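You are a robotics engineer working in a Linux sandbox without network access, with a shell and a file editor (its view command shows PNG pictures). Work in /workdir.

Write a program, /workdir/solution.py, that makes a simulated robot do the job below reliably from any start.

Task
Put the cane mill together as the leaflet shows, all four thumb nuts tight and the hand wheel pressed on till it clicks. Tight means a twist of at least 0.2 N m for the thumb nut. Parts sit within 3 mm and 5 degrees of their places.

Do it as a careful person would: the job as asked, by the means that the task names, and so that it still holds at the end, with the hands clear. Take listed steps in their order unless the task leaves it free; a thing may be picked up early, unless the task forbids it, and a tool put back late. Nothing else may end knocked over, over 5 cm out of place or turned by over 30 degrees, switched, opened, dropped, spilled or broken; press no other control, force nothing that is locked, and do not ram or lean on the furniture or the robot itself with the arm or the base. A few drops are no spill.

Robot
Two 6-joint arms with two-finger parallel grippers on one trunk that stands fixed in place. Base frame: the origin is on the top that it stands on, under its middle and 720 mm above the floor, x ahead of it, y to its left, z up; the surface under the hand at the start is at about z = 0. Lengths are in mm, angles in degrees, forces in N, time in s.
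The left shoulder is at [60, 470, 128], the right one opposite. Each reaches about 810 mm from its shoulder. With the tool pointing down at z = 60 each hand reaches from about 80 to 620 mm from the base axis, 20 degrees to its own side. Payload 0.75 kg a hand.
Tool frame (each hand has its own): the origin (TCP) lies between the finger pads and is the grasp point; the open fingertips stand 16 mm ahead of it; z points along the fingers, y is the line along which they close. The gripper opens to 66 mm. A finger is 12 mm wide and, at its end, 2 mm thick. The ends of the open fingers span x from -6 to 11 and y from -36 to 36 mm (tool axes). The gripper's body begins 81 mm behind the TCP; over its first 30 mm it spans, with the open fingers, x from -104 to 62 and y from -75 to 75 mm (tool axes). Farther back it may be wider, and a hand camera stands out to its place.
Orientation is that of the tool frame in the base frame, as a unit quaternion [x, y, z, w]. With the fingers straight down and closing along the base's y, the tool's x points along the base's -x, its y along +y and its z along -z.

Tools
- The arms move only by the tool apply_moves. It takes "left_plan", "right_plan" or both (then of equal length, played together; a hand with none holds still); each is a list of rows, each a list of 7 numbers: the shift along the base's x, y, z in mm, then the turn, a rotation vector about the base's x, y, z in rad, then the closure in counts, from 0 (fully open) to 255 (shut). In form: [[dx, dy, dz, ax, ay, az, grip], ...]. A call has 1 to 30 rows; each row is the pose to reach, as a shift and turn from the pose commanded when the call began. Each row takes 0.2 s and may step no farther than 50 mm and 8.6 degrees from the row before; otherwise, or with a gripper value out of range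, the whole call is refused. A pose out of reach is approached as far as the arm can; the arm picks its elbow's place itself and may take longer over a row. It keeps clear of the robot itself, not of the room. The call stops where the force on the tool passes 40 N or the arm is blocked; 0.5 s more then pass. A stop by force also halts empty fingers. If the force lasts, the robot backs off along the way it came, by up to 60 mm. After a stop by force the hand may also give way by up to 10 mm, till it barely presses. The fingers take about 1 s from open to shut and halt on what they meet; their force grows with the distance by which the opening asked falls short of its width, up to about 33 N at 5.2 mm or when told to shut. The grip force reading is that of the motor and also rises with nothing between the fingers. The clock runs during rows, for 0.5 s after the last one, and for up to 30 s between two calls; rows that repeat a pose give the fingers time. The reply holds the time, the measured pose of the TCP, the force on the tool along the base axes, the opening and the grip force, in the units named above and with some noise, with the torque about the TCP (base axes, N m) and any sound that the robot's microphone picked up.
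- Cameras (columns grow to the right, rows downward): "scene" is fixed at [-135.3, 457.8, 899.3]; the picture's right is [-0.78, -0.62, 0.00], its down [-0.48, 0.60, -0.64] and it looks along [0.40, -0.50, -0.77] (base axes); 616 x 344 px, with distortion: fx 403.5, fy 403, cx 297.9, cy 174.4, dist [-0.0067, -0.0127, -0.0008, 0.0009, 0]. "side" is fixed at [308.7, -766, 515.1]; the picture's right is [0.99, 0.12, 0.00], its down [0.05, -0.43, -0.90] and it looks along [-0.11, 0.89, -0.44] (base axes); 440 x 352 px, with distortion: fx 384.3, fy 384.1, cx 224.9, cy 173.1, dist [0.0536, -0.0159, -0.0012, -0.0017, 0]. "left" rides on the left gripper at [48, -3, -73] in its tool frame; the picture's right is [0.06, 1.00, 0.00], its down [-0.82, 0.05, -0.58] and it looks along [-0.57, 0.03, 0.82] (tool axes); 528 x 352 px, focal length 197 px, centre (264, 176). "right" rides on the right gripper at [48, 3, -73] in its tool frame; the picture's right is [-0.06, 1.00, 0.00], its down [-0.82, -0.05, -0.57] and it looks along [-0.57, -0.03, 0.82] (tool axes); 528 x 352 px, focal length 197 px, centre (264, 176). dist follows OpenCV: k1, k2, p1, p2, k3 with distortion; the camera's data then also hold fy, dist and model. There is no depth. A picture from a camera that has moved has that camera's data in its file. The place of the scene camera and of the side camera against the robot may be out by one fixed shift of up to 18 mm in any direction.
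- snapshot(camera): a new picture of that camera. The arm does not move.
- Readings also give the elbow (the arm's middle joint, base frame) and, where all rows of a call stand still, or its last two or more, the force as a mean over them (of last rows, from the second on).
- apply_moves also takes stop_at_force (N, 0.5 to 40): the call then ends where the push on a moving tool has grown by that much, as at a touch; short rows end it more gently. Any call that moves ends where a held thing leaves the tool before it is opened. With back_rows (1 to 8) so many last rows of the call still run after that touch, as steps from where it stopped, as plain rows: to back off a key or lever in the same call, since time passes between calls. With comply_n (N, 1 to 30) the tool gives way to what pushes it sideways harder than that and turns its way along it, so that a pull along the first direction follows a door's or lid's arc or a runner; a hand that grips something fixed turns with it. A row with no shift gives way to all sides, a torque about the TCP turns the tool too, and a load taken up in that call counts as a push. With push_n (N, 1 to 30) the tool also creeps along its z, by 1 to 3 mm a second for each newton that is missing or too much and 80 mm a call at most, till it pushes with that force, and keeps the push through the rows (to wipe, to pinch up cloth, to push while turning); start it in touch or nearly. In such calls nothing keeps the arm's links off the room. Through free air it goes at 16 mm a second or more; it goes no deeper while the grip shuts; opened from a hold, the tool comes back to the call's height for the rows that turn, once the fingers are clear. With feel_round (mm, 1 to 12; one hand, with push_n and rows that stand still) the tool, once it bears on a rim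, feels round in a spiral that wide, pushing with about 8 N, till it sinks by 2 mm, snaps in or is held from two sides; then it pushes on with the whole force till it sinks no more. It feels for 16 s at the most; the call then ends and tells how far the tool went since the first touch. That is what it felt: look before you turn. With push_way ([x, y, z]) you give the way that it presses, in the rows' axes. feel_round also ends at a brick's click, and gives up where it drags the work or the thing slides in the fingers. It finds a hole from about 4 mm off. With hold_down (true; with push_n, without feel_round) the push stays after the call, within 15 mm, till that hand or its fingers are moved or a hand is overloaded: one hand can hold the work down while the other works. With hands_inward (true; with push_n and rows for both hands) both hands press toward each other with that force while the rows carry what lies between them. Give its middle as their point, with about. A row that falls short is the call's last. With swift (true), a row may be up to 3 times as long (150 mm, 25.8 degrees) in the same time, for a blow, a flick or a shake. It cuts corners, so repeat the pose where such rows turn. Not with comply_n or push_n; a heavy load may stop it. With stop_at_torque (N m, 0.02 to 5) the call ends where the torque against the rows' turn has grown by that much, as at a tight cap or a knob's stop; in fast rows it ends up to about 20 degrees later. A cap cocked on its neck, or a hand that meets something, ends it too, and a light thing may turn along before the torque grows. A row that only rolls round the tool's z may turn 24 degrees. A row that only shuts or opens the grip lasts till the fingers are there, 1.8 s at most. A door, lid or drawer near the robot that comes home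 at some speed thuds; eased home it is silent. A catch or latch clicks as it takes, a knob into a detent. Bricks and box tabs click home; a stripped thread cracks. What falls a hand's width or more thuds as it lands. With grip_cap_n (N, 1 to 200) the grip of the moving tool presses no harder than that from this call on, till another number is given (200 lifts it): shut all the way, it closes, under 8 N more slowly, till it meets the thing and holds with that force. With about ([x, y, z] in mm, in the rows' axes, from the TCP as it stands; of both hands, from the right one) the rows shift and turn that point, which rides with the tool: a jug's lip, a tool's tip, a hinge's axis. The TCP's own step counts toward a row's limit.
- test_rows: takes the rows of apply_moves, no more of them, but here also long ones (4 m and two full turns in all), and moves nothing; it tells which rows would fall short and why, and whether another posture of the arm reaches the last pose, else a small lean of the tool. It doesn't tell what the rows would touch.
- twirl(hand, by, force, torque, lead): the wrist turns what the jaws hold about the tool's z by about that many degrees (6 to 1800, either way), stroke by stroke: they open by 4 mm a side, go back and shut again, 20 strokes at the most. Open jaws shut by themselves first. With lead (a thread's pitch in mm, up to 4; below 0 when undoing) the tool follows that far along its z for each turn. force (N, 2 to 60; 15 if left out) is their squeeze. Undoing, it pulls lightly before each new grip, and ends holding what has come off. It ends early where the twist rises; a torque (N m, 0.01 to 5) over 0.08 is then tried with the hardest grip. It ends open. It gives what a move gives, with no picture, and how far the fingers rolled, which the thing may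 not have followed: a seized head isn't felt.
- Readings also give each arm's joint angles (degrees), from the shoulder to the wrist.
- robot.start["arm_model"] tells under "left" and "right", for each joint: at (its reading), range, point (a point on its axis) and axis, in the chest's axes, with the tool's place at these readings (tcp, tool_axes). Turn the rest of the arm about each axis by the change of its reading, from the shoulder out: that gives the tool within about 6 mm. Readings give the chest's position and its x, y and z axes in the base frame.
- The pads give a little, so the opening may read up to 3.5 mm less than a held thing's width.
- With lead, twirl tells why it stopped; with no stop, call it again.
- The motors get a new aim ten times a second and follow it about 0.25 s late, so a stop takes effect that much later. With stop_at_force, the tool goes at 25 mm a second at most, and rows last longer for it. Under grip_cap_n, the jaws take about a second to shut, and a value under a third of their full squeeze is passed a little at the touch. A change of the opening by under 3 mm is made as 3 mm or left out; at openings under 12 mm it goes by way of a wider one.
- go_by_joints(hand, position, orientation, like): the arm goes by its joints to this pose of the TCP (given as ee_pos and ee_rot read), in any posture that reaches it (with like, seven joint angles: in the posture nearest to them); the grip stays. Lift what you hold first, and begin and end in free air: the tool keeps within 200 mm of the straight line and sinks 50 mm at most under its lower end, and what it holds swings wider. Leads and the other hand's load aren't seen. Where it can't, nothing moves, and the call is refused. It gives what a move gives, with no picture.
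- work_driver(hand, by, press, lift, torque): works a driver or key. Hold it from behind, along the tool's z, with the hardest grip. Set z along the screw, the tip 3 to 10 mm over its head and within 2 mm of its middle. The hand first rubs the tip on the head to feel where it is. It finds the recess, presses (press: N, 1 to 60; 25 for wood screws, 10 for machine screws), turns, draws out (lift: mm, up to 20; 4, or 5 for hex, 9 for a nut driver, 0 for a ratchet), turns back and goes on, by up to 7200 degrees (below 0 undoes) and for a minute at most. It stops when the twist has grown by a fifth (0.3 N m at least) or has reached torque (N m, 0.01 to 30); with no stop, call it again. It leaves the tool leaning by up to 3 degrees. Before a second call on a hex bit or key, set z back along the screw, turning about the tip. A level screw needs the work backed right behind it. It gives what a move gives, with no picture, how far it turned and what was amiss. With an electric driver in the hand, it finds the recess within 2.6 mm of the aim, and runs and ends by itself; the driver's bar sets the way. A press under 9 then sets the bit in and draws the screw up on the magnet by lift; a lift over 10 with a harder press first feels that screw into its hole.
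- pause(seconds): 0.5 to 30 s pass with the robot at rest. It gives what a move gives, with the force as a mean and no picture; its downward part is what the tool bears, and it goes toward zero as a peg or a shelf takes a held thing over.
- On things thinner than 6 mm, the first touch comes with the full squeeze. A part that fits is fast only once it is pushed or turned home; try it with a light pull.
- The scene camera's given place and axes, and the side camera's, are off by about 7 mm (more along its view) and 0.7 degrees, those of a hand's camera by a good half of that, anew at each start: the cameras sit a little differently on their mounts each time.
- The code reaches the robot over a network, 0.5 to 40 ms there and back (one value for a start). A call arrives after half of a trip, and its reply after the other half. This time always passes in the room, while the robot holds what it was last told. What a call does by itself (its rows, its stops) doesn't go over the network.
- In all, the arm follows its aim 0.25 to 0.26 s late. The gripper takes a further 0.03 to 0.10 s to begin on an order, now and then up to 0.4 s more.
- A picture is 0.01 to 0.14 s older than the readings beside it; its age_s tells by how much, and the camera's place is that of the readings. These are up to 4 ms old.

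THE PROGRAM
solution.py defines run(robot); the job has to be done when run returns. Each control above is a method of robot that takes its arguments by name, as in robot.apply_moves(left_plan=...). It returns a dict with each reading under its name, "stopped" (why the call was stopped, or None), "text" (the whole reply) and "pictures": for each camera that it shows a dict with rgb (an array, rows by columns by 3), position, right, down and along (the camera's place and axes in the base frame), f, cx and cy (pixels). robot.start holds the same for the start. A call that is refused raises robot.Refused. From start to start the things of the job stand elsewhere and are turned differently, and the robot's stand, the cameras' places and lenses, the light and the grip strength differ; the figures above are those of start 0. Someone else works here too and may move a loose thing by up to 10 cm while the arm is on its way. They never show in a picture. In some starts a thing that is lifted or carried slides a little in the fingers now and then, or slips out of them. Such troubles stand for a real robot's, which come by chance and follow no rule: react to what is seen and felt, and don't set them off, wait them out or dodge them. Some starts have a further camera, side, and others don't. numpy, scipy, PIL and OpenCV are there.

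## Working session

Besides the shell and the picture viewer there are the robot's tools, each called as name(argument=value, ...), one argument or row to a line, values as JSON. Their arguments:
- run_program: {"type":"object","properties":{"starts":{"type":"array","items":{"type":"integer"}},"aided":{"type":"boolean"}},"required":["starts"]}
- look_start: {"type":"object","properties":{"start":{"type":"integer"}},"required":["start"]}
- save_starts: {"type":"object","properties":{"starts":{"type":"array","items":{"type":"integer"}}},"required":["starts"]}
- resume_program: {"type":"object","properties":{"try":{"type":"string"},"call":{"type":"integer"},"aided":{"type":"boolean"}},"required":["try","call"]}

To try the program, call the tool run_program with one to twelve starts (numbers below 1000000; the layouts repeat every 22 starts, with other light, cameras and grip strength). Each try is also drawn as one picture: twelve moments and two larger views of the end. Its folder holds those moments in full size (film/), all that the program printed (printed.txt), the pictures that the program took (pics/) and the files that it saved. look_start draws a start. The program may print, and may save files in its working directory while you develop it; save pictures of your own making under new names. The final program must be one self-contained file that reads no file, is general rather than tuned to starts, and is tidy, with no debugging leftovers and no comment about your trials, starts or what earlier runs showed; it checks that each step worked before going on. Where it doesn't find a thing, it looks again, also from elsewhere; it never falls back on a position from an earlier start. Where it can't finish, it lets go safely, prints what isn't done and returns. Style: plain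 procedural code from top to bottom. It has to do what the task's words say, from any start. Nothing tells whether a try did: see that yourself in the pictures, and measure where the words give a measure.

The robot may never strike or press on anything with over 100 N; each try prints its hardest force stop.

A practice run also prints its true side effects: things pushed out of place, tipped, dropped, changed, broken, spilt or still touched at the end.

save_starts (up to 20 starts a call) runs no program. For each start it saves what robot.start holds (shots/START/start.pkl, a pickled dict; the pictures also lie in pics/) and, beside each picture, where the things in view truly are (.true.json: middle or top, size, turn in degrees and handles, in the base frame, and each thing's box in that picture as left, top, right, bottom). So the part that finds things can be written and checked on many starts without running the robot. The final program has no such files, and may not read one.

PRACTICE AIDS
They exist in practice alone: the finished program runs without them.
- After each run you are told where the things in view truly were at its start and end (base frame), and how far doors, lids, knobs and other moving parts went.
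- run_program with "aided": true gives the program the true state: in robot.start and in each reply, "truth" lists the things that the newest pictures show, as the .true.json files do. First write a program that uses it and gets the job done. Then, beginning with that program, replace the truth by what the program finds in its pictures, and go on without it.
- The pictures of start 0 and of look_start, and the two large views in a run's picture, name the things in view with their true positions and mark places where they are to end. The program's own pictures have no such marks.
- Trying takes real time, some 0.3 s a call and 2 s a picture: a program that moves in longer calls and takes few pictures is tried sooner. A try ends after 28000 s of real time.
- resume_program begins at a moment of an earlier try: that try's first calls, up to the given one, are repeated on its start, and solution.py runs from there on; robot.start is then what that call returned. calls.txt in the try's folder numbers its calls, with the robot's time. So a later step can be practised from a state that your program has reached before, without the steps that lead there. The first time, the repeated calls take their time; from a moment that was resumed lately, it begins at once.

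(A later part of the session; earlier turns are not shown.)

```bash
cd /workdir; cat src/g_move.py src/j_task.py
```

```text
# ---------------------------------------------------------------- moving

FOREARM_SHAPE = make_shape([rod(34, -FOREARM, 20)])
TABLE = make_shape([box((-200, 800), 800, -8, 0)])
TRUNK = make_shape([rod(52, 0, 500)])
LEAFLET = make_shape([box((378, 600), (-260, 300), 0, 205),
                      prism(oblong((382, 600), (-225, 265), 200), oblong((478, 600), (-225, 265), 470))])
CRADLE = make_shape([box(23, 22, 0, 8)])


def arm_bodies(arm, joints, opening):
    """The gripper and the forearm as (shape, pose) pairs."""
    tool, points, axes = true_chain(arm, joints)
    forearm = pose(points[3], np.column_stack([np.cross(axes[4], axes[3]), axes[4], axes[3]]))
    return [(gripper_shape(round(opening)), tool), (FOREARM_SHAPE, forearm)]


def held_by(arm):
    return [thing for thing in world.things if thing.parent is arm]


def obstacles(arm=None, but=None):
    """What stands in the way, as (shape, pose) pairs; for an arm, the other arm too."""
    bodies = [(shape, np.eye(4)) for shape in (TABLE, TRUNK, LEAFLET)] + world.fixtures
    bodies += [(thing.shape, where(thing)) for thing in world.things if thing is not but and not is_arm(thing.parent)]
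    for other in world.arms.values():
        if arm is not None and other is not arm:
            bodies += arm_bodies(other, joints_now(other), other.opening)
    return bodies


def rooms(bodies, others, enough):
    """The free distance from the bodies to each of the others, up to enough."""
    out = np.full(len(others), float(enough))
    middles = np.array([place(at, shape.middle) for shape, at in others])
    radii = np.array([shape.radius for shape, _ in others])
    for shape, at in bodies:
        within = place(inverse(at), middles)
        outside = np.linalg.norm(within - np.clip(within, shape.low, shape.high), axis=1)
        for index in np.flatnonzero(outside < radii + enough):
            out[index] = room_between((shape, at), others[index], out[index])
    return out


def call(name, **arguments):
    """Calls a control of the robot. A stop that wasn't asked for is a trouble."""
    reply = getattr(world.robot, name)(**arguments)
    take_readings(reply)
    moved = [arm for hand, arm in world.arms.items() if hand + "_plan" in arguments or hand == arguments.get("hand")]
    stopped = reply["stopped"] or ("a pose is out of reach" if "out of reach" in reply["text"] else "")
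    for arm in moved:
        if stopped or name == "go_by_joints":
            arm.aimed, arm.lead = arm.reading[:3, :3], np.zeros(6)
        for thing in held_by(arm):
            if arm.grip == 255 and ("left the tool" in stopped or arm.opening < 0.3 * thing.grip.width):
                attach(thing, None, spread(10, 10))
                thing.lost = True
                need(False, f"the {thing.kind} slipped out of the fingers")
    need(not stopped or "asked" in stopped, stopped)
    return reply


def friction_play(arm):
    """How far each joint's aim has to lead before the joint follows."""
    reach = np.linalg.norm((arm.reading[:3, 3] - SHOULDER[arm.hand])[:2])
    return np.radians([0.3, reach / 600, 0.2 + reach / 1200, 0.05, 0.17, 0.25])


def follow(arm, path, lead=1.0, **options):
    """Plays joint angles from the present ones on, leading the friction by that share of it."""
    play, before, leads = lead * friction_play(arm), joints_now(arm), [arm.lead]
    for change in np.diff(path, axis=0):
        leads.append(np.clip(leads[-1] + 10 * change, -play, play))
    aim = pose(chain(arm.hand, path[0] + arm.lead)[0][:3, 3], arm.aimed)
    sag = joints_for(arm.hand, aim) - path[0] - arm.lead
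    aims = [aim] + [chain(arm.hand, joints)[0] for joints in (path + sag + leads)[1:]]
    for first in range(0, len(aims) - 1, 30):
        rows = [[*gap(aims[first], later), arm.grip] for later in aims[first + 1:first + 31]]
        if call("apply_moves", **{arm.hand + "_plan": rows}, **options)["stopped"]:
            return
        arm.aimed = aims[first + len(rows)][:3, :3]
    moved = joints_now(arm) - before
    arm.lead = np.clip(leads[-1] + (3 * moved if "push_n" in options else path[-1] - path[0] - moved), -play, play)


def aim_afresh(arm):
    """Commands the present pose outright, so that the rows that follow start from a known one."""
    call("go_by_joints", hand=arm.hand, position=arm.reading[:3, 3].tolist(), like=world.reply[arm.hand + "_joint angles"],
         orientation=Rotation.from_matrix(arm.reading[:3, :3]).as_quat().tolist())


def roll(arm, degrees, advance=0.0, pace=20.0, **options):
    """Turns the last joint alone, pace degrees a row, and advances along its axis. Tells whether it went all the way."""
    axis, count = arm.aimed[:, 2], 1 + int(abs(degrees) / pace)
    rows = [[*(share * advance * axis), *(share * np.radians(degrees) * axis), arm.grip]
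            for share in np.arange(1, count + 1) / count]
    stopped = call("apply_moves", **{arm.hand + "_plan": rows}, **options)["stopped"]
    if not stopped:
        arm.aimed = turn(np.radians(degrees) * axis) @ arm.aimed
        arm.lead[5] = np.sign(degrees) * friction_play(arm)[5]
    return not stopped


def glide(arm, goal, pace=12.0, dwell=0, **options):
    """Moves the tool straight to a pose, pace mm a row, and dwells there for so many rows."""
    start = where(arm)
    mm, degrees = apart(start, goal)
    shares = np.r_[np.linspace(0, 1, 2 + int(max(mm / pace, degrees / 4))), np.ones(dwell)]
    follow(arm, joints_at(arm, [nudge(start, share * gap(start, goal)) for share in shares]), **options)


def home_in(arm, goal, mm, degrees=1.5, tries=8, point=(0, 0, 0)):
    """Repeats what is left of the way, as the soft joints stop short, until a point of the tool is there."""
    for _ in range(tries):
        off = np.linalg.norm(place(where(arm), point) - place(goal, point))
        if off < mm and apart(where(arm), goal)[1] < degrees:
            return True
        glide(arm, goal)
        need(np.linalg.norm(world.reply[arm.hand + "_wrist_force"]) < 26, "the hand meets something")
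    return False


def press(arm, goal, way, force, dwell=0):
    """Glides to the goal while pushing that way with that force."""
    ahead = chain(arm.hand, joints_at(arm, pose(20 * way) @ where(arm)))[0]
    glide(arm, goal, dwell=dwell, push_n=force, push_way=unit(ahead[:3, 3] - arm.reading[:3, 3]).tolist())


def retreat(arm, away):
    """Backs the tool off in a straight line, with care at first, and no farther than it reaches."""
    start, length = where(arm), np.linalg.norm(away)
    for mm in [mm for mm in (7, 18, 45, 80, 120, 160) if mm < length] + [length]:
        goal = pose(mm * unit(away)) @ start
        if joints_at(arm, goal)[2] > np.radians(25):
            glide(arm, goal)


def set_opening(arm, opening):
    arm.grip = 255 if opening == 0 else int(np.clip((66 - opening) / 0.257, 0, 255))
    follow(arm, np.array([joints_now(arm)] * 2), lead=0.2)


def joint_path(arm, corners):
    """Joint angles along straight runs between the corners, eased at both ends, one for each row."""
    fine = np.vstack([np.linspace(a, b, 12)[:-1] for a, b in zip(corners, corners[1:])] + corners[-1:])
    tools = [chain(arm.hand, joints)[0] for joints in fine]
    rows = np.cumsum([0] + [np.max(np.array(apart(a, b)) / [28, 6.5]) + 1e-6 for a, b in zip(tools, tools[1:])])
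    shares = np.linspace(0, 1, int(1.25 * rows[-1]) + 3)
    marks = rows[-1] * (shares - 0.2 * np.sin(2 * np.pi * shares) / (2 * np.pi))
    return np.column_stack([np.interp(marks, rows, angles) for angles in fine.T])


def detours(start, end):
    """Lists of corners from start to end: straight, then with the arm raised, then at random."""
    raised = np.radians([0, -1, 0, 0, 1, 0])
    yield [start, end]
    for first, last in sorted(itertools.product((0, 8, 16, 28), repeat=2), key=sum)[1:]:
        yield [start, start + first * raised, end + last * raised, end]
    for _ in range(200):
        scatter = np.radians(world.chance.normal(0, [8, 12, 12, 5, 12, 30], (2, 6)))
        yield [start, start + 12 * raised + scatter[0], end + 12 * raised + scatter[1], end]


def travel(arm, goal, margin=22.0):
    """Takes the tool, and what it holds, to a pose along a path with room around it."""
    others, loads = obstacles(arm), held_by(arm)

    def room(joints):
        bodies = arm_bodies(arm, joints, arm.opening)
        return rooms(bodies + [(load.shape, bodies[0][1] @ load.local) for load in loads], others, margin)

    start, end = joints_now(arm), joints_at(arm, goal)
    needed = np.minimum(room(start), room(end)) - 3
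    for corners in detours(start, end):
        if any(np.isinf(strain(arm.hand, corner)) for corner in corners[1:-1]):
            continue
        path = joint_path(arm, corners)
        order = world.chance.permutation(2 * len(path) - 1)
        if all((room((path[index // 2] + path[(index + 1) // 2]) / 2) >= needed).all() for index in order):
            return follow(arm, path)
    raise RuntimeError(f"the {arm.hand} hand finds no free path")


def rest_pose(arm):
    return shift(210, SIDE[arm.hand] * 380, 230) @ DOWN


def park(arm):
    if apart(where(arm), rest_pose(arm))[0] > 40:
        travel(arm, rest_pose(arm))


def use(arm):
    """Gets the other arm out of the way."""
    for other in world.arms.values():
        if other is not arm:
            park(other)
# ---------------------------------------------------------------- taking and leaving things

def confirm(arm, thing):
    """Looks, and makes sure that the thing is about where it should be. One that is held or fitted may be hidden."""
    look(arm, thing)
    if not thing.seen and (thing.seen is False or thing.parent is None):
        thing.lost = thing.parent is None
        raise RuntimeError(f"the {thing.kind} isn't seen where it should be")


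def grasp(thing, plan, approach=ABOVE, way=Z):
    """Comes from that far along that way, looking as it goes, and shuts the fingers on the thing."""
    arm, grip = plan.arm, plan.grip

    def over(height):
        return pose(height * way) @ where(thing) @ grip.at

    use(arm)
    set_opening(arm, grip.width + 20)
    travel(arm, over(approach))
    if thing.parent is None:
        loosen(thing, resting_doubt(thing.kind, 3, 3))
    confirm(arm, thing)
    for height in np.arange(22, approach - 10, 25)[::-1]:
        home_in(arm, over(height), 3, tries=4)
    confirm(arm, thing)
    need(clearances(arm, over(0), 22 * way, arm.opening - 4, obstacles(but=thing)).min() > 0,
         f"there is no room for the fingers round the {thing.kind}")
    home_in(arm, over(8), 2.5, tries=4, point=PINCH)
    home_in(arm, over(0), 1.8, point=PINCH)
    set_opening(arm, 0)
    need(max(grip.width - 4, 0.6) < arm.opening < grip.width + 3, f"the fingers missed the {thing.kind}")
    thing.grip = grip
    attach(thing, arm, spread(1.5, 2.5))


def pick_up(thing, plan):
    grasp(thing, plan)
    thing.home = where(thing)
    glide(plan.arm, shift(0, 0, ABOVE) @ where(plan.arm))
    confirm(plan.arm, thing)


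def let_go(thing, parent, at, doubt, away):
    """Opens the fingers and backs off; the thing should then have about that pose on that parent."""
    arm = thing.parent
    set_opening(arm, arm.opening + 12)
    attach(thing, parent, doubt)
    thing.local = at
    retreat(arm, away)
    look(arm, thing)


def set_down(thing, goal):
    arm = thing.parent

    def over(height):
        return shift(0, 0, height) @ goal @ inverse(thing.local)

    travel(arm, over(ABOVE))
    look(arm)
    for height, mm in ((20, 3), (8, 2.5), (0, 2)):
        home_in(arm, over(height), mm, tries=4, point=thing.local[:3, 3])
    let_go(thing, None, settled(thing.kind, where(thing)), resting_doubt(thing.kind, 4, 4), ABOVE * Z)


# ---------------------------------------------------------------- putting parts in their seats
# A seat is a pose in the frame's axes. A part goes in against the direction out, over the last
# entry mm; one that is let go drop mm short slides home by itself.

def make_step(name, kind, seat, entry, drop=0.0, gate=None, out=Z):
    turns = range(0, 360, 18) if kind in ROUND else (0, 180)
    return SimpleNamespace(name=name, kind=kind, seats=[seat @ spin(Z, angle) for angle in turns], seat=seat,
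                           entry=entry, drop=drop, gate=gate, out=out, thing=None, clicked=False)


ROUND = ("short roller", "long roller", "nut", "wheel")
THREAD_TOP, COVER_TOP, PITCH = 155.0, 144.2, 1.25
PAN = make_step("juice pan", "pan", shift(0, 0, BASE_TOP), 143, gate=63)
SHORT_ROLLER = make_step("short roller", "short roller", shift(0, 0, CHEEK_TOP) @ spin(X, -90), 108, gate=28)
BLOCKS = [make_step(hand + " block", "block", shift(0, 40 * SIDE[hand], CHEEK_TOP), 87, 4) for hand in HANDS[::-1]]
LONG_ROLLER = make_step("long roller", "long roller", shift(0, 0, 117) @ spin(X, -90), 66, gate=28)
SADDLES = [make_step(hand + " saddle", "saddle", shift(0, 40 * SIDE[hand], 117), 45, 10) for hand in HANDS]
COVER = make_step("cover", "cover", shift(0, 0, 141), 21)
NUTS = [make_step(f"thumb nut {1 + index}", "nut", shift(*STUDS[stud], THREAD_TOP), STUD_TOP - THREAD_TOP)
        for index, stud in enumerate((0, 3, 1, 2))]
WHEEL = make_step("hand wheel", "wheel", shift(0, -59.8, 117) @ spin(X, 90), 20, out=-Y)


def on_frame(thing):
    return inverse(where(world.frame)) @ where(thing)


def misfit(step):
    """How far out of its seat the part still is, how far beside it, and by how many degrees it is turned."""
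    off = gap(step.seat, on_frame(step.thing))
    if step.kind in ROUND:
        off[3:] = np.arccos(np.clip(step.seat[:3, 2] @ on_frame(step.thing)[:3, 2], -1, 1)) * X
    height = off[:3] @ step.out
    return height, np.linalg.norm(off[:3] - height * step.out), np.degrees(np.linalg.norm(off[3:]))


def way_out(step):
    return where(world.frame)[:3, :3] @ step.out


def tool_for(step, height, aside=np.zeros(3)):
    """The tool's pose that holds the part so far out of its seat."""
    return where(world.frame) @ pose(height * step.out + aside) @ step.seat @ inverse(step.thing.local)


def fetch(step):
    """Picks the part up in a grip that lets it go to its seat; where there is none, by way of another spot."""
    frame = where(world.frame)
    goals = [frame @ pose(step.drop * step.out) @ seat for seat in step.seats]
    away = (step.entry + 15 - step.drop) * way_out(step)
    step.thing = thing = step.thing or min((thing for thing in world.things if thing.kind == step.kind and not thing.parent),
                                           key=lambda thing: apart(where(thing), goals[0])[0])
    plan = plan_carry(thing, where(thing), goals, GRIPS[step.kind], away)
    if plan is None:
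        stopover = plan_stopover(thing, goals, GRIPS[step.kind], away)
        need(stopover, f"no hand can take the {step.kind}")
        pick_up(thing, stopover)
        set_down(thing, stopover.goal)
        plan = plan_carry(thing, where(thing), goals, GRIPS[step.kind], away)
        need(plan, f"no hand can bring the {step.kind} to its seat")
    step.seat = pose(-step.drop * step.out) @ inverse(frame) @ plan.goal
    pick_up(thing, plan)


def feel_in(step, depth):
    """Presses the part on lightly until it is that near its seat, trying round about where it sticks."""
    before, stuck = np.inf, 0
    for _ in range(22):
        height = misfit(step)[0]
        if height < depth:
            return True
        stuck, before = (stuck + 1 if height > before - 0.7 else 0), height
        aside = min(stuck // 3, 2) * spin(step.out, 137 * stuck)[:3, 0]
        press(step.thing.parent, tool_for(step, max(height - (1 if stuck else 3), depth - 1), aside), -way_out(step), 5)
    return False


def enter(step):
    """Brings the part before its seat. One with holes is then felt onto its studs or its shaft."""
    thing, arm = step.thing, step.thing.parent
    travel(arm, tool_for(step, step.entry + 16))
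    loosen(world.frame, resting_doubt("frame", 1, 0.5))
    confirm(arm, thing)
    world.frame.lost = world.frame.seen is False
    need(not world.frame.lost, "the frame isn't where it was")
    away = (step.entry - step.drop) * way_out(step)
    if clearances(arm, tool_for(step, step.drop), away, arm.opening, obstacles(but=thing)).min() < -1.5:
        set_down(thing, thing.home)
        raise RuntimeError(f"the {step.kind} has slid too far in the fingers")
    home_in(arm, tool_for(step, step.entry + 8), 2.5, tries=5, point=thing.local[:3, 3])
    look(arm)
    if not step.gate:
        depth = step.entry - (10 if step is WHEEL else 4.5)
        feel_in(step, depth)
        look(arm)
        need(misfit(step)[0] < depth + 1.5 and misfit(step)[1] < 3.5, f"the {step.kind} doesn't go on")


def descend(step, height):
    """Takes the part down to that height over its seat, in short stretches, feeling its way past each snag."""
    for _ in range(12):
        left = misfit(step)[0] - height
        if left < 2:
            return
        stretch = min(left, 30, 0.6 * left + 1 if left < 20 else left - 6)
        glide(step.thing.parent, tool_for(step, height + left - stretch), stop_at_force=16)
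        still = misfit(step)[0] - height
        if still > max(left - 0.6 * stretch, 3) and not feel_in(step, height + max(still - 3, 2.5)):
            return


def lower(step):
    """Takes the part down to its seat. One that goes between the cheeks is lined up again just above them."""
    arm = step.thing.parent
    if step.gate and misfit(step)[0] > step.gate:
        descend(step, step.gate)
        look(arm)
        home_in(arm, tool_for(step, step.gate), 1.8, tries=6, point=step.thing.local[:3, 3])
    descend(step, step.drop)
    look(arm)
    for _ in range(6 if "roller" in step.kind else 0):
        if misfit(step)[1] > 1.2:
            glide(arm, tool_for(step, 0.5))
    need(misfit(step)[0] < step.drop + 3.5 and misfit(step)[1] < 5, f"the {step.kind} doesn't go down")


def sits(step):
    height, beside, degrees = misfit(step)
    return abs(height) < 3.5 and beside < (2.4 if "roller" in step.kind else 3.5) and degrees < 7


def fit(step):
    """Puts a part into its seat from above, or mends how it sits there."""
    if step.thing and step.thing.parent is world.frame:
        grasp(step.thing, step, max(step.entry + 15, ABOVE))
    else:
        if not (step.thing and step.thing.parent):
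            fetch(step)
        enter(step)
    step.arm, step.grip = step.thing.parent, step.thing.grip
    if step.kind != "nut":
        lower(step)
    doubt = spread([0.6, 2.0 if step.gate else 0.6, 1 + step.drop / 5], 1.5)
    let_go(step.thing, world.frame, step.seat, doubt, max(step.entry + 12 - misfit(step)[0], 35) * Z)
    if not step.thing.seen:
        look_over(where(step.thing)[:3, 3], 1)
    need(step.thing.seen, f"the {step.kind} isn't seen in its seat")
    need(sits(step), f"the {step.kind} doesn't sit right")
```

```bash
cd /workdir; cat src/a_geo.py src/b_kin.py src/c_shapes.py src/d_belief.py
```

```text
"""Puts the hand cane mill together.

The hand cameras' pictures are matched with edge models of the parts. One Kalman filter turns the
matches into the places of the parts and the errors of the two arms. Grips and paths are chosen
against solid models, and each step is looked at before the next one begins.
Lengths are in mm; a pose is a 4 x 4 matrix; a step is a shift and a rotation vector.
"""
import contextlib
import functools
import itertools
from types import SimpleNamespace

import cv2
import numpy as np
from scipy.spatial import ConvexHull
from scipy.spatial.transform import Rotation

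# ---------------------------------------------------------------- poses

X, Y, Z = np.eye(3)


def turn(vector):
    return Rotation.from_rotvec(vector).as_matrix()


def pose(point=(0, 0, 0), rotation=np.eye(3)):
    out = np.eye(4)
    out[:3, :3], out[:3, 3] = rotation, point
    return out


def shift(x, y, z):
    return pose((x, y, z))


def spin(axis, degrees):
    return pose(rotation=turn(np.asarray(axis) * np.radians(degrees)))


def inverse(a):
    return pose(-a[:3, :3].T @ a[:3, 3], a[:3, :3].T)


def place(a, points):
    return np.asarray(points, float) @ a[:3, :3].T + a[:3, 3]


def unit(v):
    return v / np.maximum(np.linalg.norm(v, axis=-1, keepdims=True), 1e-9)


def nudge(a, step):
    """The pose a, shifted by step[:3] and turned about its own origin by step[3:]."""
    return pose(a[:3, 3] + step[:3], turn(step[3:]) @ a[:3, :3])


def gap(a, b):
    """The step that nudges pose a onto pose b."""
    return np.r_[b[:3, 3] - a[:3, 3], Rotation.from_matrix(b[:3, :3] @ a[:3, :3].T).as_rotvec()]


def apart(a, b):
    """Distance and angle in degrees between two poses."""
    step = gap(a, b)
    return np.linalg.norm(step[:3]), np.degrees(np.linalg.norm(step[3:]))


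def spread(mm, degrees):
    """The covariance of a step, from its standard deviations."""
    return np.diag(np.r_[np.ones(3) * mm, np.radians(np.ones(3) * degrees)] ** 2)


DOWN = spin(Y, 180)
# ---------------------------------------------------------------- the arms' geometry

HANDS = ("left", "right")
SIDE = {"left": 1, "right": -1}
SHOULDER = {"left": np.array([60.0, 470.0, 128.0]), "right": np.array([60.0, -470.0, 128.0])}
UPPER_ARM, FOREARM, HAND = np.array([59.55, 0.0, 300.0]), 300.0, 199.8
JOINT_AXES = (Z, Y, Y, Z, Y, Z)
JOINT_LINKS = (0 * Z, 0 * Z, UPPER_ARM, FOREARM * Z, 0 * Z, 0 * Z)


def chain(hand, joints):
    """The tool's pose, and the place and axis of each joint, for six joint angles in rad."""
    at, points, axes = pose(SHOULDER[hand]), [], []
    for link, axis, rotation in zip(JOINT_LINKS, JOINT_AXES, turn(np.array(JOINT_AXES) * joints[:, None])):
        at = at @ pose(link, rotation)
        points.append(at[:3, 3])
        axes.append(at[:3, :3] @ axis)
    return at @ shift(0, 0, HAND), np.array(points), np.array(axes)


def joints_for(hand, tools):
    """Joint angles for one tool pose or an array of them, with the elbow up and the wrist bent forward."""
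    wrist = tools[..., :3, 3] - HAND * tools[..., :3, 2] - SHOULDER[hand]
    upper, far = np.linalg.norm(UPPER_ARM), np.linalg.norm(wrist, axis=-1)
    bend = np.arccos(np.clip((far ** 2 - upper ** 2 - FOREARM ** 2) / (2 * upper * FOREARM), -1, 1))
    waist = np.arctan2(wrist[..., 1], wrist[..., 0])
    lean = np.arccos(wrist[..., 2] / far) - np.arctan2(FOREARM * np.sin(bend), upper + FOREARM * np.cos(bend))
    forearm = turn(np.outer(waist, Z)) @ turn(np.outer(lean + bend, Y))
    rest = forearm.reshape(tools[..., :3, :3].shape).swapaxes(-1, -2) @ tools[..., :3, :3]
    skew = np.arctan2(UPPER_ARM[0], UPPER_ARM[2])
    return np.stack([waist, lean - skew, bend + skew, np.arctan2(rest[..., 1, 2], rest[..., 0, 2]),
                     np.arccos(np.clip(rest[..., 2, 2], -1, 1)), np.arctan2(rest[..., 2, 1], -rest[..., 2, 0])], axis=-1)


def strain(hand, joints):
    """A cost that grows as the joints near their limits, and is infinite beyond them."""
    waist, _, elbow, roll, pitch, spindle = np.moveaxis(np.degrees(joints), -1, 0)
    margins = np.stack([(76.4 + SIDE[hand] * waist) / 7, (elbow - 33) / 20, (165 - elbow) / 15, (155 - abs(roll)) / 20,
                        (pitch - 15) / 20, (122 - pitch) / 8, (168 - abs(spindle)) / 25])
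    return np.where(margins.min(axis=0) < 0, np.inf, 2 * (np.maximum(1 - margins, 0) ** 2).sum(axis=0))
# ---------------------------------------------------------------- shapes
# An edge point is a place, a tangent and a radius: with a radius, it is the flank of a rod
# about that place. A solid is convex. Round things have their axis along z.

def line(a, b, radius=0.0):
    a, b = np.array(a, float), np.array(b, float)
    count = max(2, round(np.linalg.norm(b - a) / 4))
    points = a + (b - a) * (np.arange(count)[:, None] + 0.5) / count
    return np.column_stack([points, np.tile(unit(b - a), (count, 1)), np.full(count, radius)])


def outline(corners):
    return np.vstack([line(a, b) for a, b in zip(corners, np.roll(corners, 1, axis=0))])


def circle(radius, z, x=0, y=0, count=12):
    angle = 2 * np.pi * np.arange(count) / count
    return np.column_stack([x + radius * np.cos(angle), y + radius * np.sin(angle), np.full(count, z)])


def oblong(xs, ys, z):
    (x0, x1), (y0, y1) = [v if isinstance(v, tuple) else (-v, v) for v in (xs, ys)]
    return np.array([[x0, y0, z], [x1, y0, z], [x1, y1, z], [x0, y1, z]], float)


def ring(radius, z, x=0, y=0):
    points = circle(radius, z, x, y, round(8 + 1.2 * radius))
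    return np.column_stack([points, unit(np.cross(Z, points - [x, y, z])), np.zeros(len(points))])


def flanks(radius, z0, z1, x=0, y=0):
    return np.vstack([line((x, y, z0), (x, y, z1), side * radius) for side in (-1, 1)])


def uprights(xs, ys, z0, z1):
    return np.vstack([line(a, b) for a, b in zip(oblong(xs, ys, z0), oblong(xs, ys, z1))])


def notched(x, ys, z, notch=6.6):
    return np.vstack([outline(oblong(xs, ys, z)) for xs in ((-x, -notch), (notch, x))])


def prism(bottom, top):
    """The faces of the solid between two loops of corners, and points along its edges."""
    faces = np.unique(ConvexHull(np.vstack([bottom, top])).equations.round(4), axis=0)
    edges = np.vstack([outline(bottom), outline(top)] + [line(a, b) for a, b in zip(bottom, top)])
    return faces, np.vstack([bottom, top, edges[:, :3]])


def box(xs, ys, z0, z1):
    return prism(oblong(xs, ys, z0), oblong(xs, ys, z1))


def rod(radius, z0, z1, x=0, y=0):
    return prism(circle(radius, z0, x, y), circle(radius, z1, x, y))


def make_shape(solids, edges=(np.zeros((0, 7)),)):
    most, pieces = max(len(faces) for faces, _ in solids), [points for _, points in solids]
    skin = np.vstack(pieces)
    skin = skin[np.unique((skin / 4).round(), axis=0, return_index=True)[1]]
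    core = np.vstack([0.7 * points + 0.3 * points.mean(axis=0) for points in pieces])
    low, high = skin.min(axis=0), skin.max(axis=0)
    return SimpleNamespace(faces=np.array([np.resize(faces, (most, 4)) for faces, _ in solids]), pieces=pieces,
                           skin=skin, core=core[np.linspace(0, len(core) - 1, 41).astype(int)], edges=np.vstack(edges),
                           low=low, high=high, middle=(low + high) / 2, radius=np.linalg.norm(high - low) / 2)


BOARD_TOP = 12.0
STUDS = [(x, y) for x in (27, -27) for y in (40, -40)]
BASE_TOP, CHEEK_TOP, STUD_TOP = 19.5, 75.0, 162.0


def frame_shape():
    solids = [box(75, 95, 0, BASE_TOP)]
    edges = [outline(oblong(74.8, 94.8, BASE_TOP)), outline(oblong(73.3, 93.6, 1.1))]
    for ys in ((32.2, 47.6), (-47.6, -32.2)):
        solids.append(box(40, ys, BASE_TOP, CHEEK_TOP))
        edges += [notched(39.8, ys, CHEEK_TOP), uprights(39.8, ys, BASE_TOP, CHEEK_TOP),
                  outline(oblong(39.8, ys, BASE_TOP))]
    for x, y in STUDS:
        solids.append(rod(3.9, CHEEK_TOP, STUD_TOP, x, y))
        edges += [flanks(3.85, CHEEK_TOP, STUD_TOP - 1, x, y), ring(3.1, STUD_TOP, x, y)]
    return make_shape(solids, edges)


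def bar_shape(x, y, height, top_edges):
    holes = [ring(4.35, z, side * 27) for side in (-1, 1) for z in (0, height)]
    return make_shape([box(x, y, 0, height)], [top_edges, notched(x, y, 0), uprights(x, y, 0, height)] + holes)


def pan_shape():
    edges = []
    for x, y, z in ((58.2, 29.5, 22.5), (56.0, 29.2, 0.0)):
        edges += [line((6 - x, side * y, z), (x - 6, side * y, z)) for side in (-1, 1)]
        edges += [line((side * x, 6 - y, z), (side * x, y - 6, z)) for side in (-1, 1)]
    walls = [box(xs, 29.5, 0, 23) for xs in ((-58, -56.5), (56.5, 58))]
    walls += [box(58, ys, 0, 23) for ys in ((-29.5, -28), (28, 29.5))]
    return make_shape(walls + [box(58, 29.5, 0, 1.5)], edges)


def roller_shape(*ends):
    pieces = [(18.9, -27.6, 27.6), (5.85, 27.6, 51.2), (5.85, -51.7, -27.6), *ends]
    edges = [flanks(*piece) for piece in pieces] + [ring(21.5, 51.2), ring(21.5, 62.4)]
    edges += [ring(radius, z) for radius, *heights in (pieces[0], *ends) for z in heights]
    edges.append(ring(5.85, -51.7))
    return make_shape([rod(*piece) for piece in pieces + [(21, 51.2, 62.4)]], edges)


def cover_shape():
    edges = [outline(oblong(40.3, 49.6, 3.2)), ring(8.35, 3.2), ring(8.35, 21.3), flanks(8.35, 3.2, 21.3)]
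    edges += [ring(4.7, 3.2, x, y) for x, y in STUDS]
    return make_shape([box(40.3, 49.6, 0, 3.2), rod(8.35, 3.2, 21.3)], edges)


def nut_shape():
    edges = [ring(12.85, 16.3), ring(12.85, 5.8), ring(3.5, 16.3), flanks(12.85, 5.8, 16.3)]
    return make_shape([rod(12.85, 5.8, 16.3), rod(7, 0, 5.8)], edges)


def wheel_shape():
    edges = [ring(radius, z) for radius in (44.8, 55.9) for z in (2.4, 13.3)]
    edges += [ring(13.9, 24.7), ring(5.8, 24.7), flanks(13.9, 13, 24.7),
              flanks(8.3, 21, 56, 0, -50), ring(8.3, 56, 0, -50)]
    loops = [place(spin(Z, angle), [[44.8, 0, 2.4], [55.9, 0, 2.4], [55.9, 0, 13.3], [44.8, 0, 13.3]])
             for angle in range(0, 361, 20)]
    solids = [prism(a, b) for a, b in zip(loops, loops[1:])]
    for angle in range(-90, 270, 72):
        low, high = [place(spin(Z, angle), oblong((14, 45), 4, z)) for z in (3, 10)]
        solids.append(prism(low, high))
        edges += [line(high[0], high[1]), line(high[2], high[3])]
    return make_shape(solids + [rod(13.9, 0, 24.7), rod(8.3, 13, 58, 0, -50)], edges)


def finger_solids(opening, side):
    tip, knee, root = [oblong(xs, (side * (opening / 2 + inner), side * (opening / 2 + outer)), z)
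                       for xs, inner, outer, z in (((-1.6, 8.2), 0, 2.2, 16), ((-24, 23), 5, 27, -45),
                                                   ((-24, 23), 7, 40, -74))]
    return [prism(tip, knee), prism(knee, root)]


@functools.cache
def gripper_shape(opening):
    """The gripper in its tool's axes: rail, camera, bracket, motors and fingers."""
    plate = [np.array([[x, side * y, z] for side in (1, -1) for x, y in ((23.5, 76), (-22, 76), (-44, 15))[::side]])
             for z in (-110, -89)]
    solids = [box((-22, 21), 76, -89, -74), prism(*plate), box((40, 62), 13, -95, -74), box((-112, -60), 23, -136, -95),
              box((-60, -35), 15, -136, -110), box(29, 29, -136, -123), box((-37, 14), 19, -136, -110),
              box(38, 38, -220, -136)]
    return make_shape(solids + finger_solids(opening, -1) + finger_solids(opening, 1))


def finger_outline(opening):
    """The rail, and the edges of the fingers as their own camera sees them."""
    corners = np.array([[-21.5, 5.5, -39.7], [-1.6, 0.05, 15.8], [8.1, 0.05, 15.8],
                        [8.1, 2.0, 15.8], [15.4, 17.1, -19.7]]) + Y * opening / 2
    edges = [line(*corners[i:i + 2] * [1, side, 1]) for side in (-1, 1) for i in (0, 1, 3)]
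    return make_shape([box(22, 53, -108, -81)], edges)


SHAPES = {
    "board": make_shape([box(135, 320, -BOARD_TOP, 0)], [outline(oblong(135, 320, 0))]),
    "frame": frame_shape(),
    "pan": pan_shape(),
    "short roller": roller_shape(),
    "long roller": roller_shape((8.6, -59.8, -51.7), (5.5, -79.4, -59.8)),
    "block": bar_shape(40, 8.05, 42.3, notched(40, 8.05, 42.3)),
    "saddle": bar_shape(39.7, 7.8, 24, outline(oblong(39.7, 7.8, 24))),
    "cover": cover_shape(),
    "nut": nut_shape(),
    "wheel": wheel_shape(),
}
COLOURS = {"frame": "green", "pan": "steel", "short roller": "steel", "long roller": "steel", "block": "nylon",
           "saddle": "brass", "cover": "green", "nut": "brass", "wheel": "red"}


def heights_over(shape, points):
    """How far each point lies outside each face of each solid."""
    return np.moveaxis(shape.faces[..., :3] @ points.T, -1, 0) + shape.faces[..., 3]


def shadowed(shape, at, eye, points, grown=-0.45):
    """Which of the points the shape, grown by that much, hides from the eye."""
    eye, points = place(inverse(at), eye), place(inverse(at), points)
    near = np.linalg.norm(np.cross(unit(points - eye), shape.middle - eye), axis=1) < shape.radius
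    first, last = heights_over(shape, eye[None]) - grown, heights_over(shape, points[near]) - grown
    crossing = first / (first - last + 1e-12)
    enters = np.where(last < first, crossing, 0).max(axis=2)
    leaves = np.where(last >= first, crossing, 1).min(axis=2)
    near[near] = (np.maximum(enters, 0) < np.minimum(leaves, 1)).any(axis=1)
    return near


def room_between(a, b, enough=30.0):
    """The free distance between two (shape, pose) pairs, up to enough; below 0 they overlap."""
    for (shape, at), (other, other_at) in ((a, b), (b, a)):
        points = place(inverse(at) @ other_at, other.skin)
        points = points[((points > shape.low - enough) & (points < shape.high + enough)).all(axis=1)]
        if len(points):
            enough = min(enough, max(heights_over(shape, points).max(axis=2).min(), -2.0))
    return enough
# ---------------------------------------------------------------- what is known
# Each unknown has six places in the filter's covariance. An arm has four unknowns: the offsets of
# its joints, the set of its base, the seat of its camera, and a slack that fades as it moves.
# A thing has one: its pose on its parent, which is the room (None), the frame or an arm.

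world = SimpleNamespace(robot=None, reply=None, arms={}, things=[], frame=None, board=None, views=[], fixtures=[],
                        covariance=np.zeros((0, 0)), chance=np.random.default_rng(0))
SLACK = spread(0.8, 0.15)
PINCH = np.array([3.3, 0, 10])


def add_unknown(covariance):
    size = len(world.covariance)
    world.covariance = np.pad(world.covariance, (0, 6))
    world.covariance[size:, size:] = covariance
    return slice(size, size + 6)


def forget(slot, covariance):
    world.covariance[slot], world.covariance[:, slot] = 0, 0
    world.covariance[slot, slot] = covariance


def loosen(thing, covariance):
    world.covariance[thing.slot, thing.slot] += covariance


def need(condition, trouble):
    if not condition:
        raise RuntimeError(trouble)


def tool_reading(reply, hand):
    return pose(reply[hand + "_ee_pos"], Rotation.from_quat(reply[hand + "_ee_rot"]).as_matrix())


def camera_reading(picture):
    u, _, v = np.linalg.svd(np.column_stack([picture["right"], picture["down"], picture["along"]]))
    return pose(picture["position"], u @ v)


def add_arm(hand, start):
    reading = tool_reading(start, hand)
    world.arms[hand] = SimpleNamespace(
        hand=hand, reading=reading, opening=start[hand + "_gripper_width"], grip=0,
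        aimed=reading[:3, :3], lead=np.zeros(6),
        offsets=np.zeros(6), offsets_slot=add_unknown(np.diag(np.radians([1.0, 1.5, 2.0, 3.0, 3.0, 3.0]) ** 2)),
        base=pose(SHOULDER[hand]), base_slot=add_unknown(spread(3.0, 0.5)),
        slack=np.zeros(6), slack_slot=add_unknown(SLACK),
        mount=inverse(reading) @ camera_reading(start["pictures"][hand]), mount_slot=add_unknown(spread(4.0, 0.5)))


def add_thing(kind, at, covariance):
    thing = SimpleNamespace(kind=kind, shape=SHAPES[kind], parent=None, local=at, slot=add_unknown(covariance),
                            seen=None, lost=False)
    world.things.append(thing)
    return thing


def is_arm(node):
    return hasattr(node, "hand")


def take_readings(reply):
    world.reply = reply
    for hand, arm in world.arms.items():
        reading = tool_reading(reply, hand)
        mm, degrees = apart(arm.reading, reading)
        kept = np.exp(-mm / 150 - degrees / 60)
        arm.reading, arm.opening, arm.slack = reading, reply[hand + "_gripper_width"], arm.slack * kept
        world.covariance[arm.slack_slot] *= kept
        world.covariance[:, arm.slack_slot] *= kept
        world.covariance[arm.slack_slot, arm.slack_slot] += (1 - kept ** 2) * SLACK


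def true_chain(arm, joints):
    """As chain, with the arm's errors."""
    footing = arm.base @ pose(-SHOULDER[arm.hand])
    tool, points, axes = chain(arm.hand, joints + arm.offsets)
    return nudge(footing @ tool, arm.slack), place(footing, points), axes @ footing[:3, :3].T


def joints_now(arm):
    return joints_for(arm.hand, arm.reading)


def joints_at(arm, tools):
    """The joint readings at which the tool truly has this pose, or each of these."""
    tools = np.array(tools)
    tools[..., :3, 3] -= arm.slack[:3]
    tools[..., :3, :3] = turn(-arm.slack[3:]) @ tools[..., :3, :3]
    return joints_for(arm.hand, pose(SHOULDER[arm.hand]) @ inverse(arm.base) @ tools) - arm.offsets


def where(node):
    """The true pose of a thing, or of an arm's tool."""
    if node is None:
        return np.eye(4)
    if is_arm(node):
        return true_chain(node, joints_now(node))[0]
    return where(node.parent) @ node.local


def attach(thing, parent, covariance):
    thing.local, thing.parent = inverse(where(parent)) @ where(thing), parent
    forget(thing.slot, covariance)


def lever(point, pivot, axes=np.eye(3)):
    """Carries a step about the pivot, given in these axes, over to the point."""
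    return np.block([[axes, np.cross(axes.T, point - pivot).T], [np.zeros((3, 3)), axes]])


def square_in_grip(thing, mm, degrees):
    """The pads hold a thing square and midway between them; it may slide and turn along them by about so much."""
    ideal = inverse(thing.grip.at)
    free = lever(ideal[:3, 3], PINCH)[:, [0, 2, 4]] * [mm, mm, np.radians(degrees)]
    if thing.kind not in ("pan", "block", "saddle"):
        free = np.column_stack([free, np.r_[0, 0, 0, np.radians(degrees) * ideal[:3, 2]]])
    weights = np.array([1, 1, 1, 30, 30, 30])
    step = free @ np.linalg.lstsq(free * weights[:, None], gap(ideal, thing.local) * weights, rcond=None)[0]
    thing.local = nudge(ideal, step)
    tilt = lever(thing.local[:3, 3], PINCH)
    forget(thing.slot, free @ free.T + tilt @ spread(0.4, [0.3, 0.3, 0.7]) @ tilt.T)


def sway(node, point):
    """The step of a point that rides on the node, for a change in each unknown."""
    if node is None:
        return np.zeros((6, len(world.covariance)))
    if not is_arm(node):
        out = sway(node.parent, point)
        out[:, node.slot] = lever(point, where(node)[:3, 3], where(node.parent)[:3, :3])
        return out
    out = sway(None, point)
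    tool, points, axes = true_chain(node, joints_now(node))
    out[:, node.offsets_slot] = np.vstack([np.cross(axes, point - points).T, axes.T])
    out[:, node.base_slot] = lever(point, node.base[:3, 3])
    out[:, node.slack_slot] = lever(point, tool[:3, 3])
    return out


def sway_seen(arm, node):
    """As sway, for the node's origin and as the arm's camera sees it."""
    point, tool = where(node)[:3, 3], where(arm)
    out = sway(node, point) - sway(arm, point)
    out[:, arm.mount_slot] = -lever(point, (tool @ arm.mount)[:3, 3], tool[:3, :3])
    return out


def correct(change):
    for arm in world.arms.values():
        arm.offsets, arm.slack = arm.offsets + change[arm.offsets_slot], arm.slack + change[arm.slack_slot]
        arm.base, arm.mount = nudge(arm.base, change[arm.base_slot]), nudge(arm.mount, change[arm.mount_slot])
    for thing in world.things:
        thing.local = nudge(thing.local, change[thing.slot])


def fuse(arm, node, match):
    """Takes in that the arm's camera saw the node as the match tells."""
    in_camera, change = inverse(where(arm) @ arm.mount) @ match.unbiased, np.zeros(len(world.covariance))
    for _ in range(3):
        effect = sway_seen(arm, node)
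        missed = gap(where(node), where(arm) @ arm.mount @ in_camera) + effect @ change
        linked = world.covariance @ effect.T
        gain = linked @ np.linalg.solve(np.eye(6) + match.weight @ effect @ linked, match.weight)
        correct(gain @ missed - change)
        change = gain @ missed
    world.covariance -= gain @ linked.T
    world.covariance = (world.covariance + world.covariance.T) / 2
```

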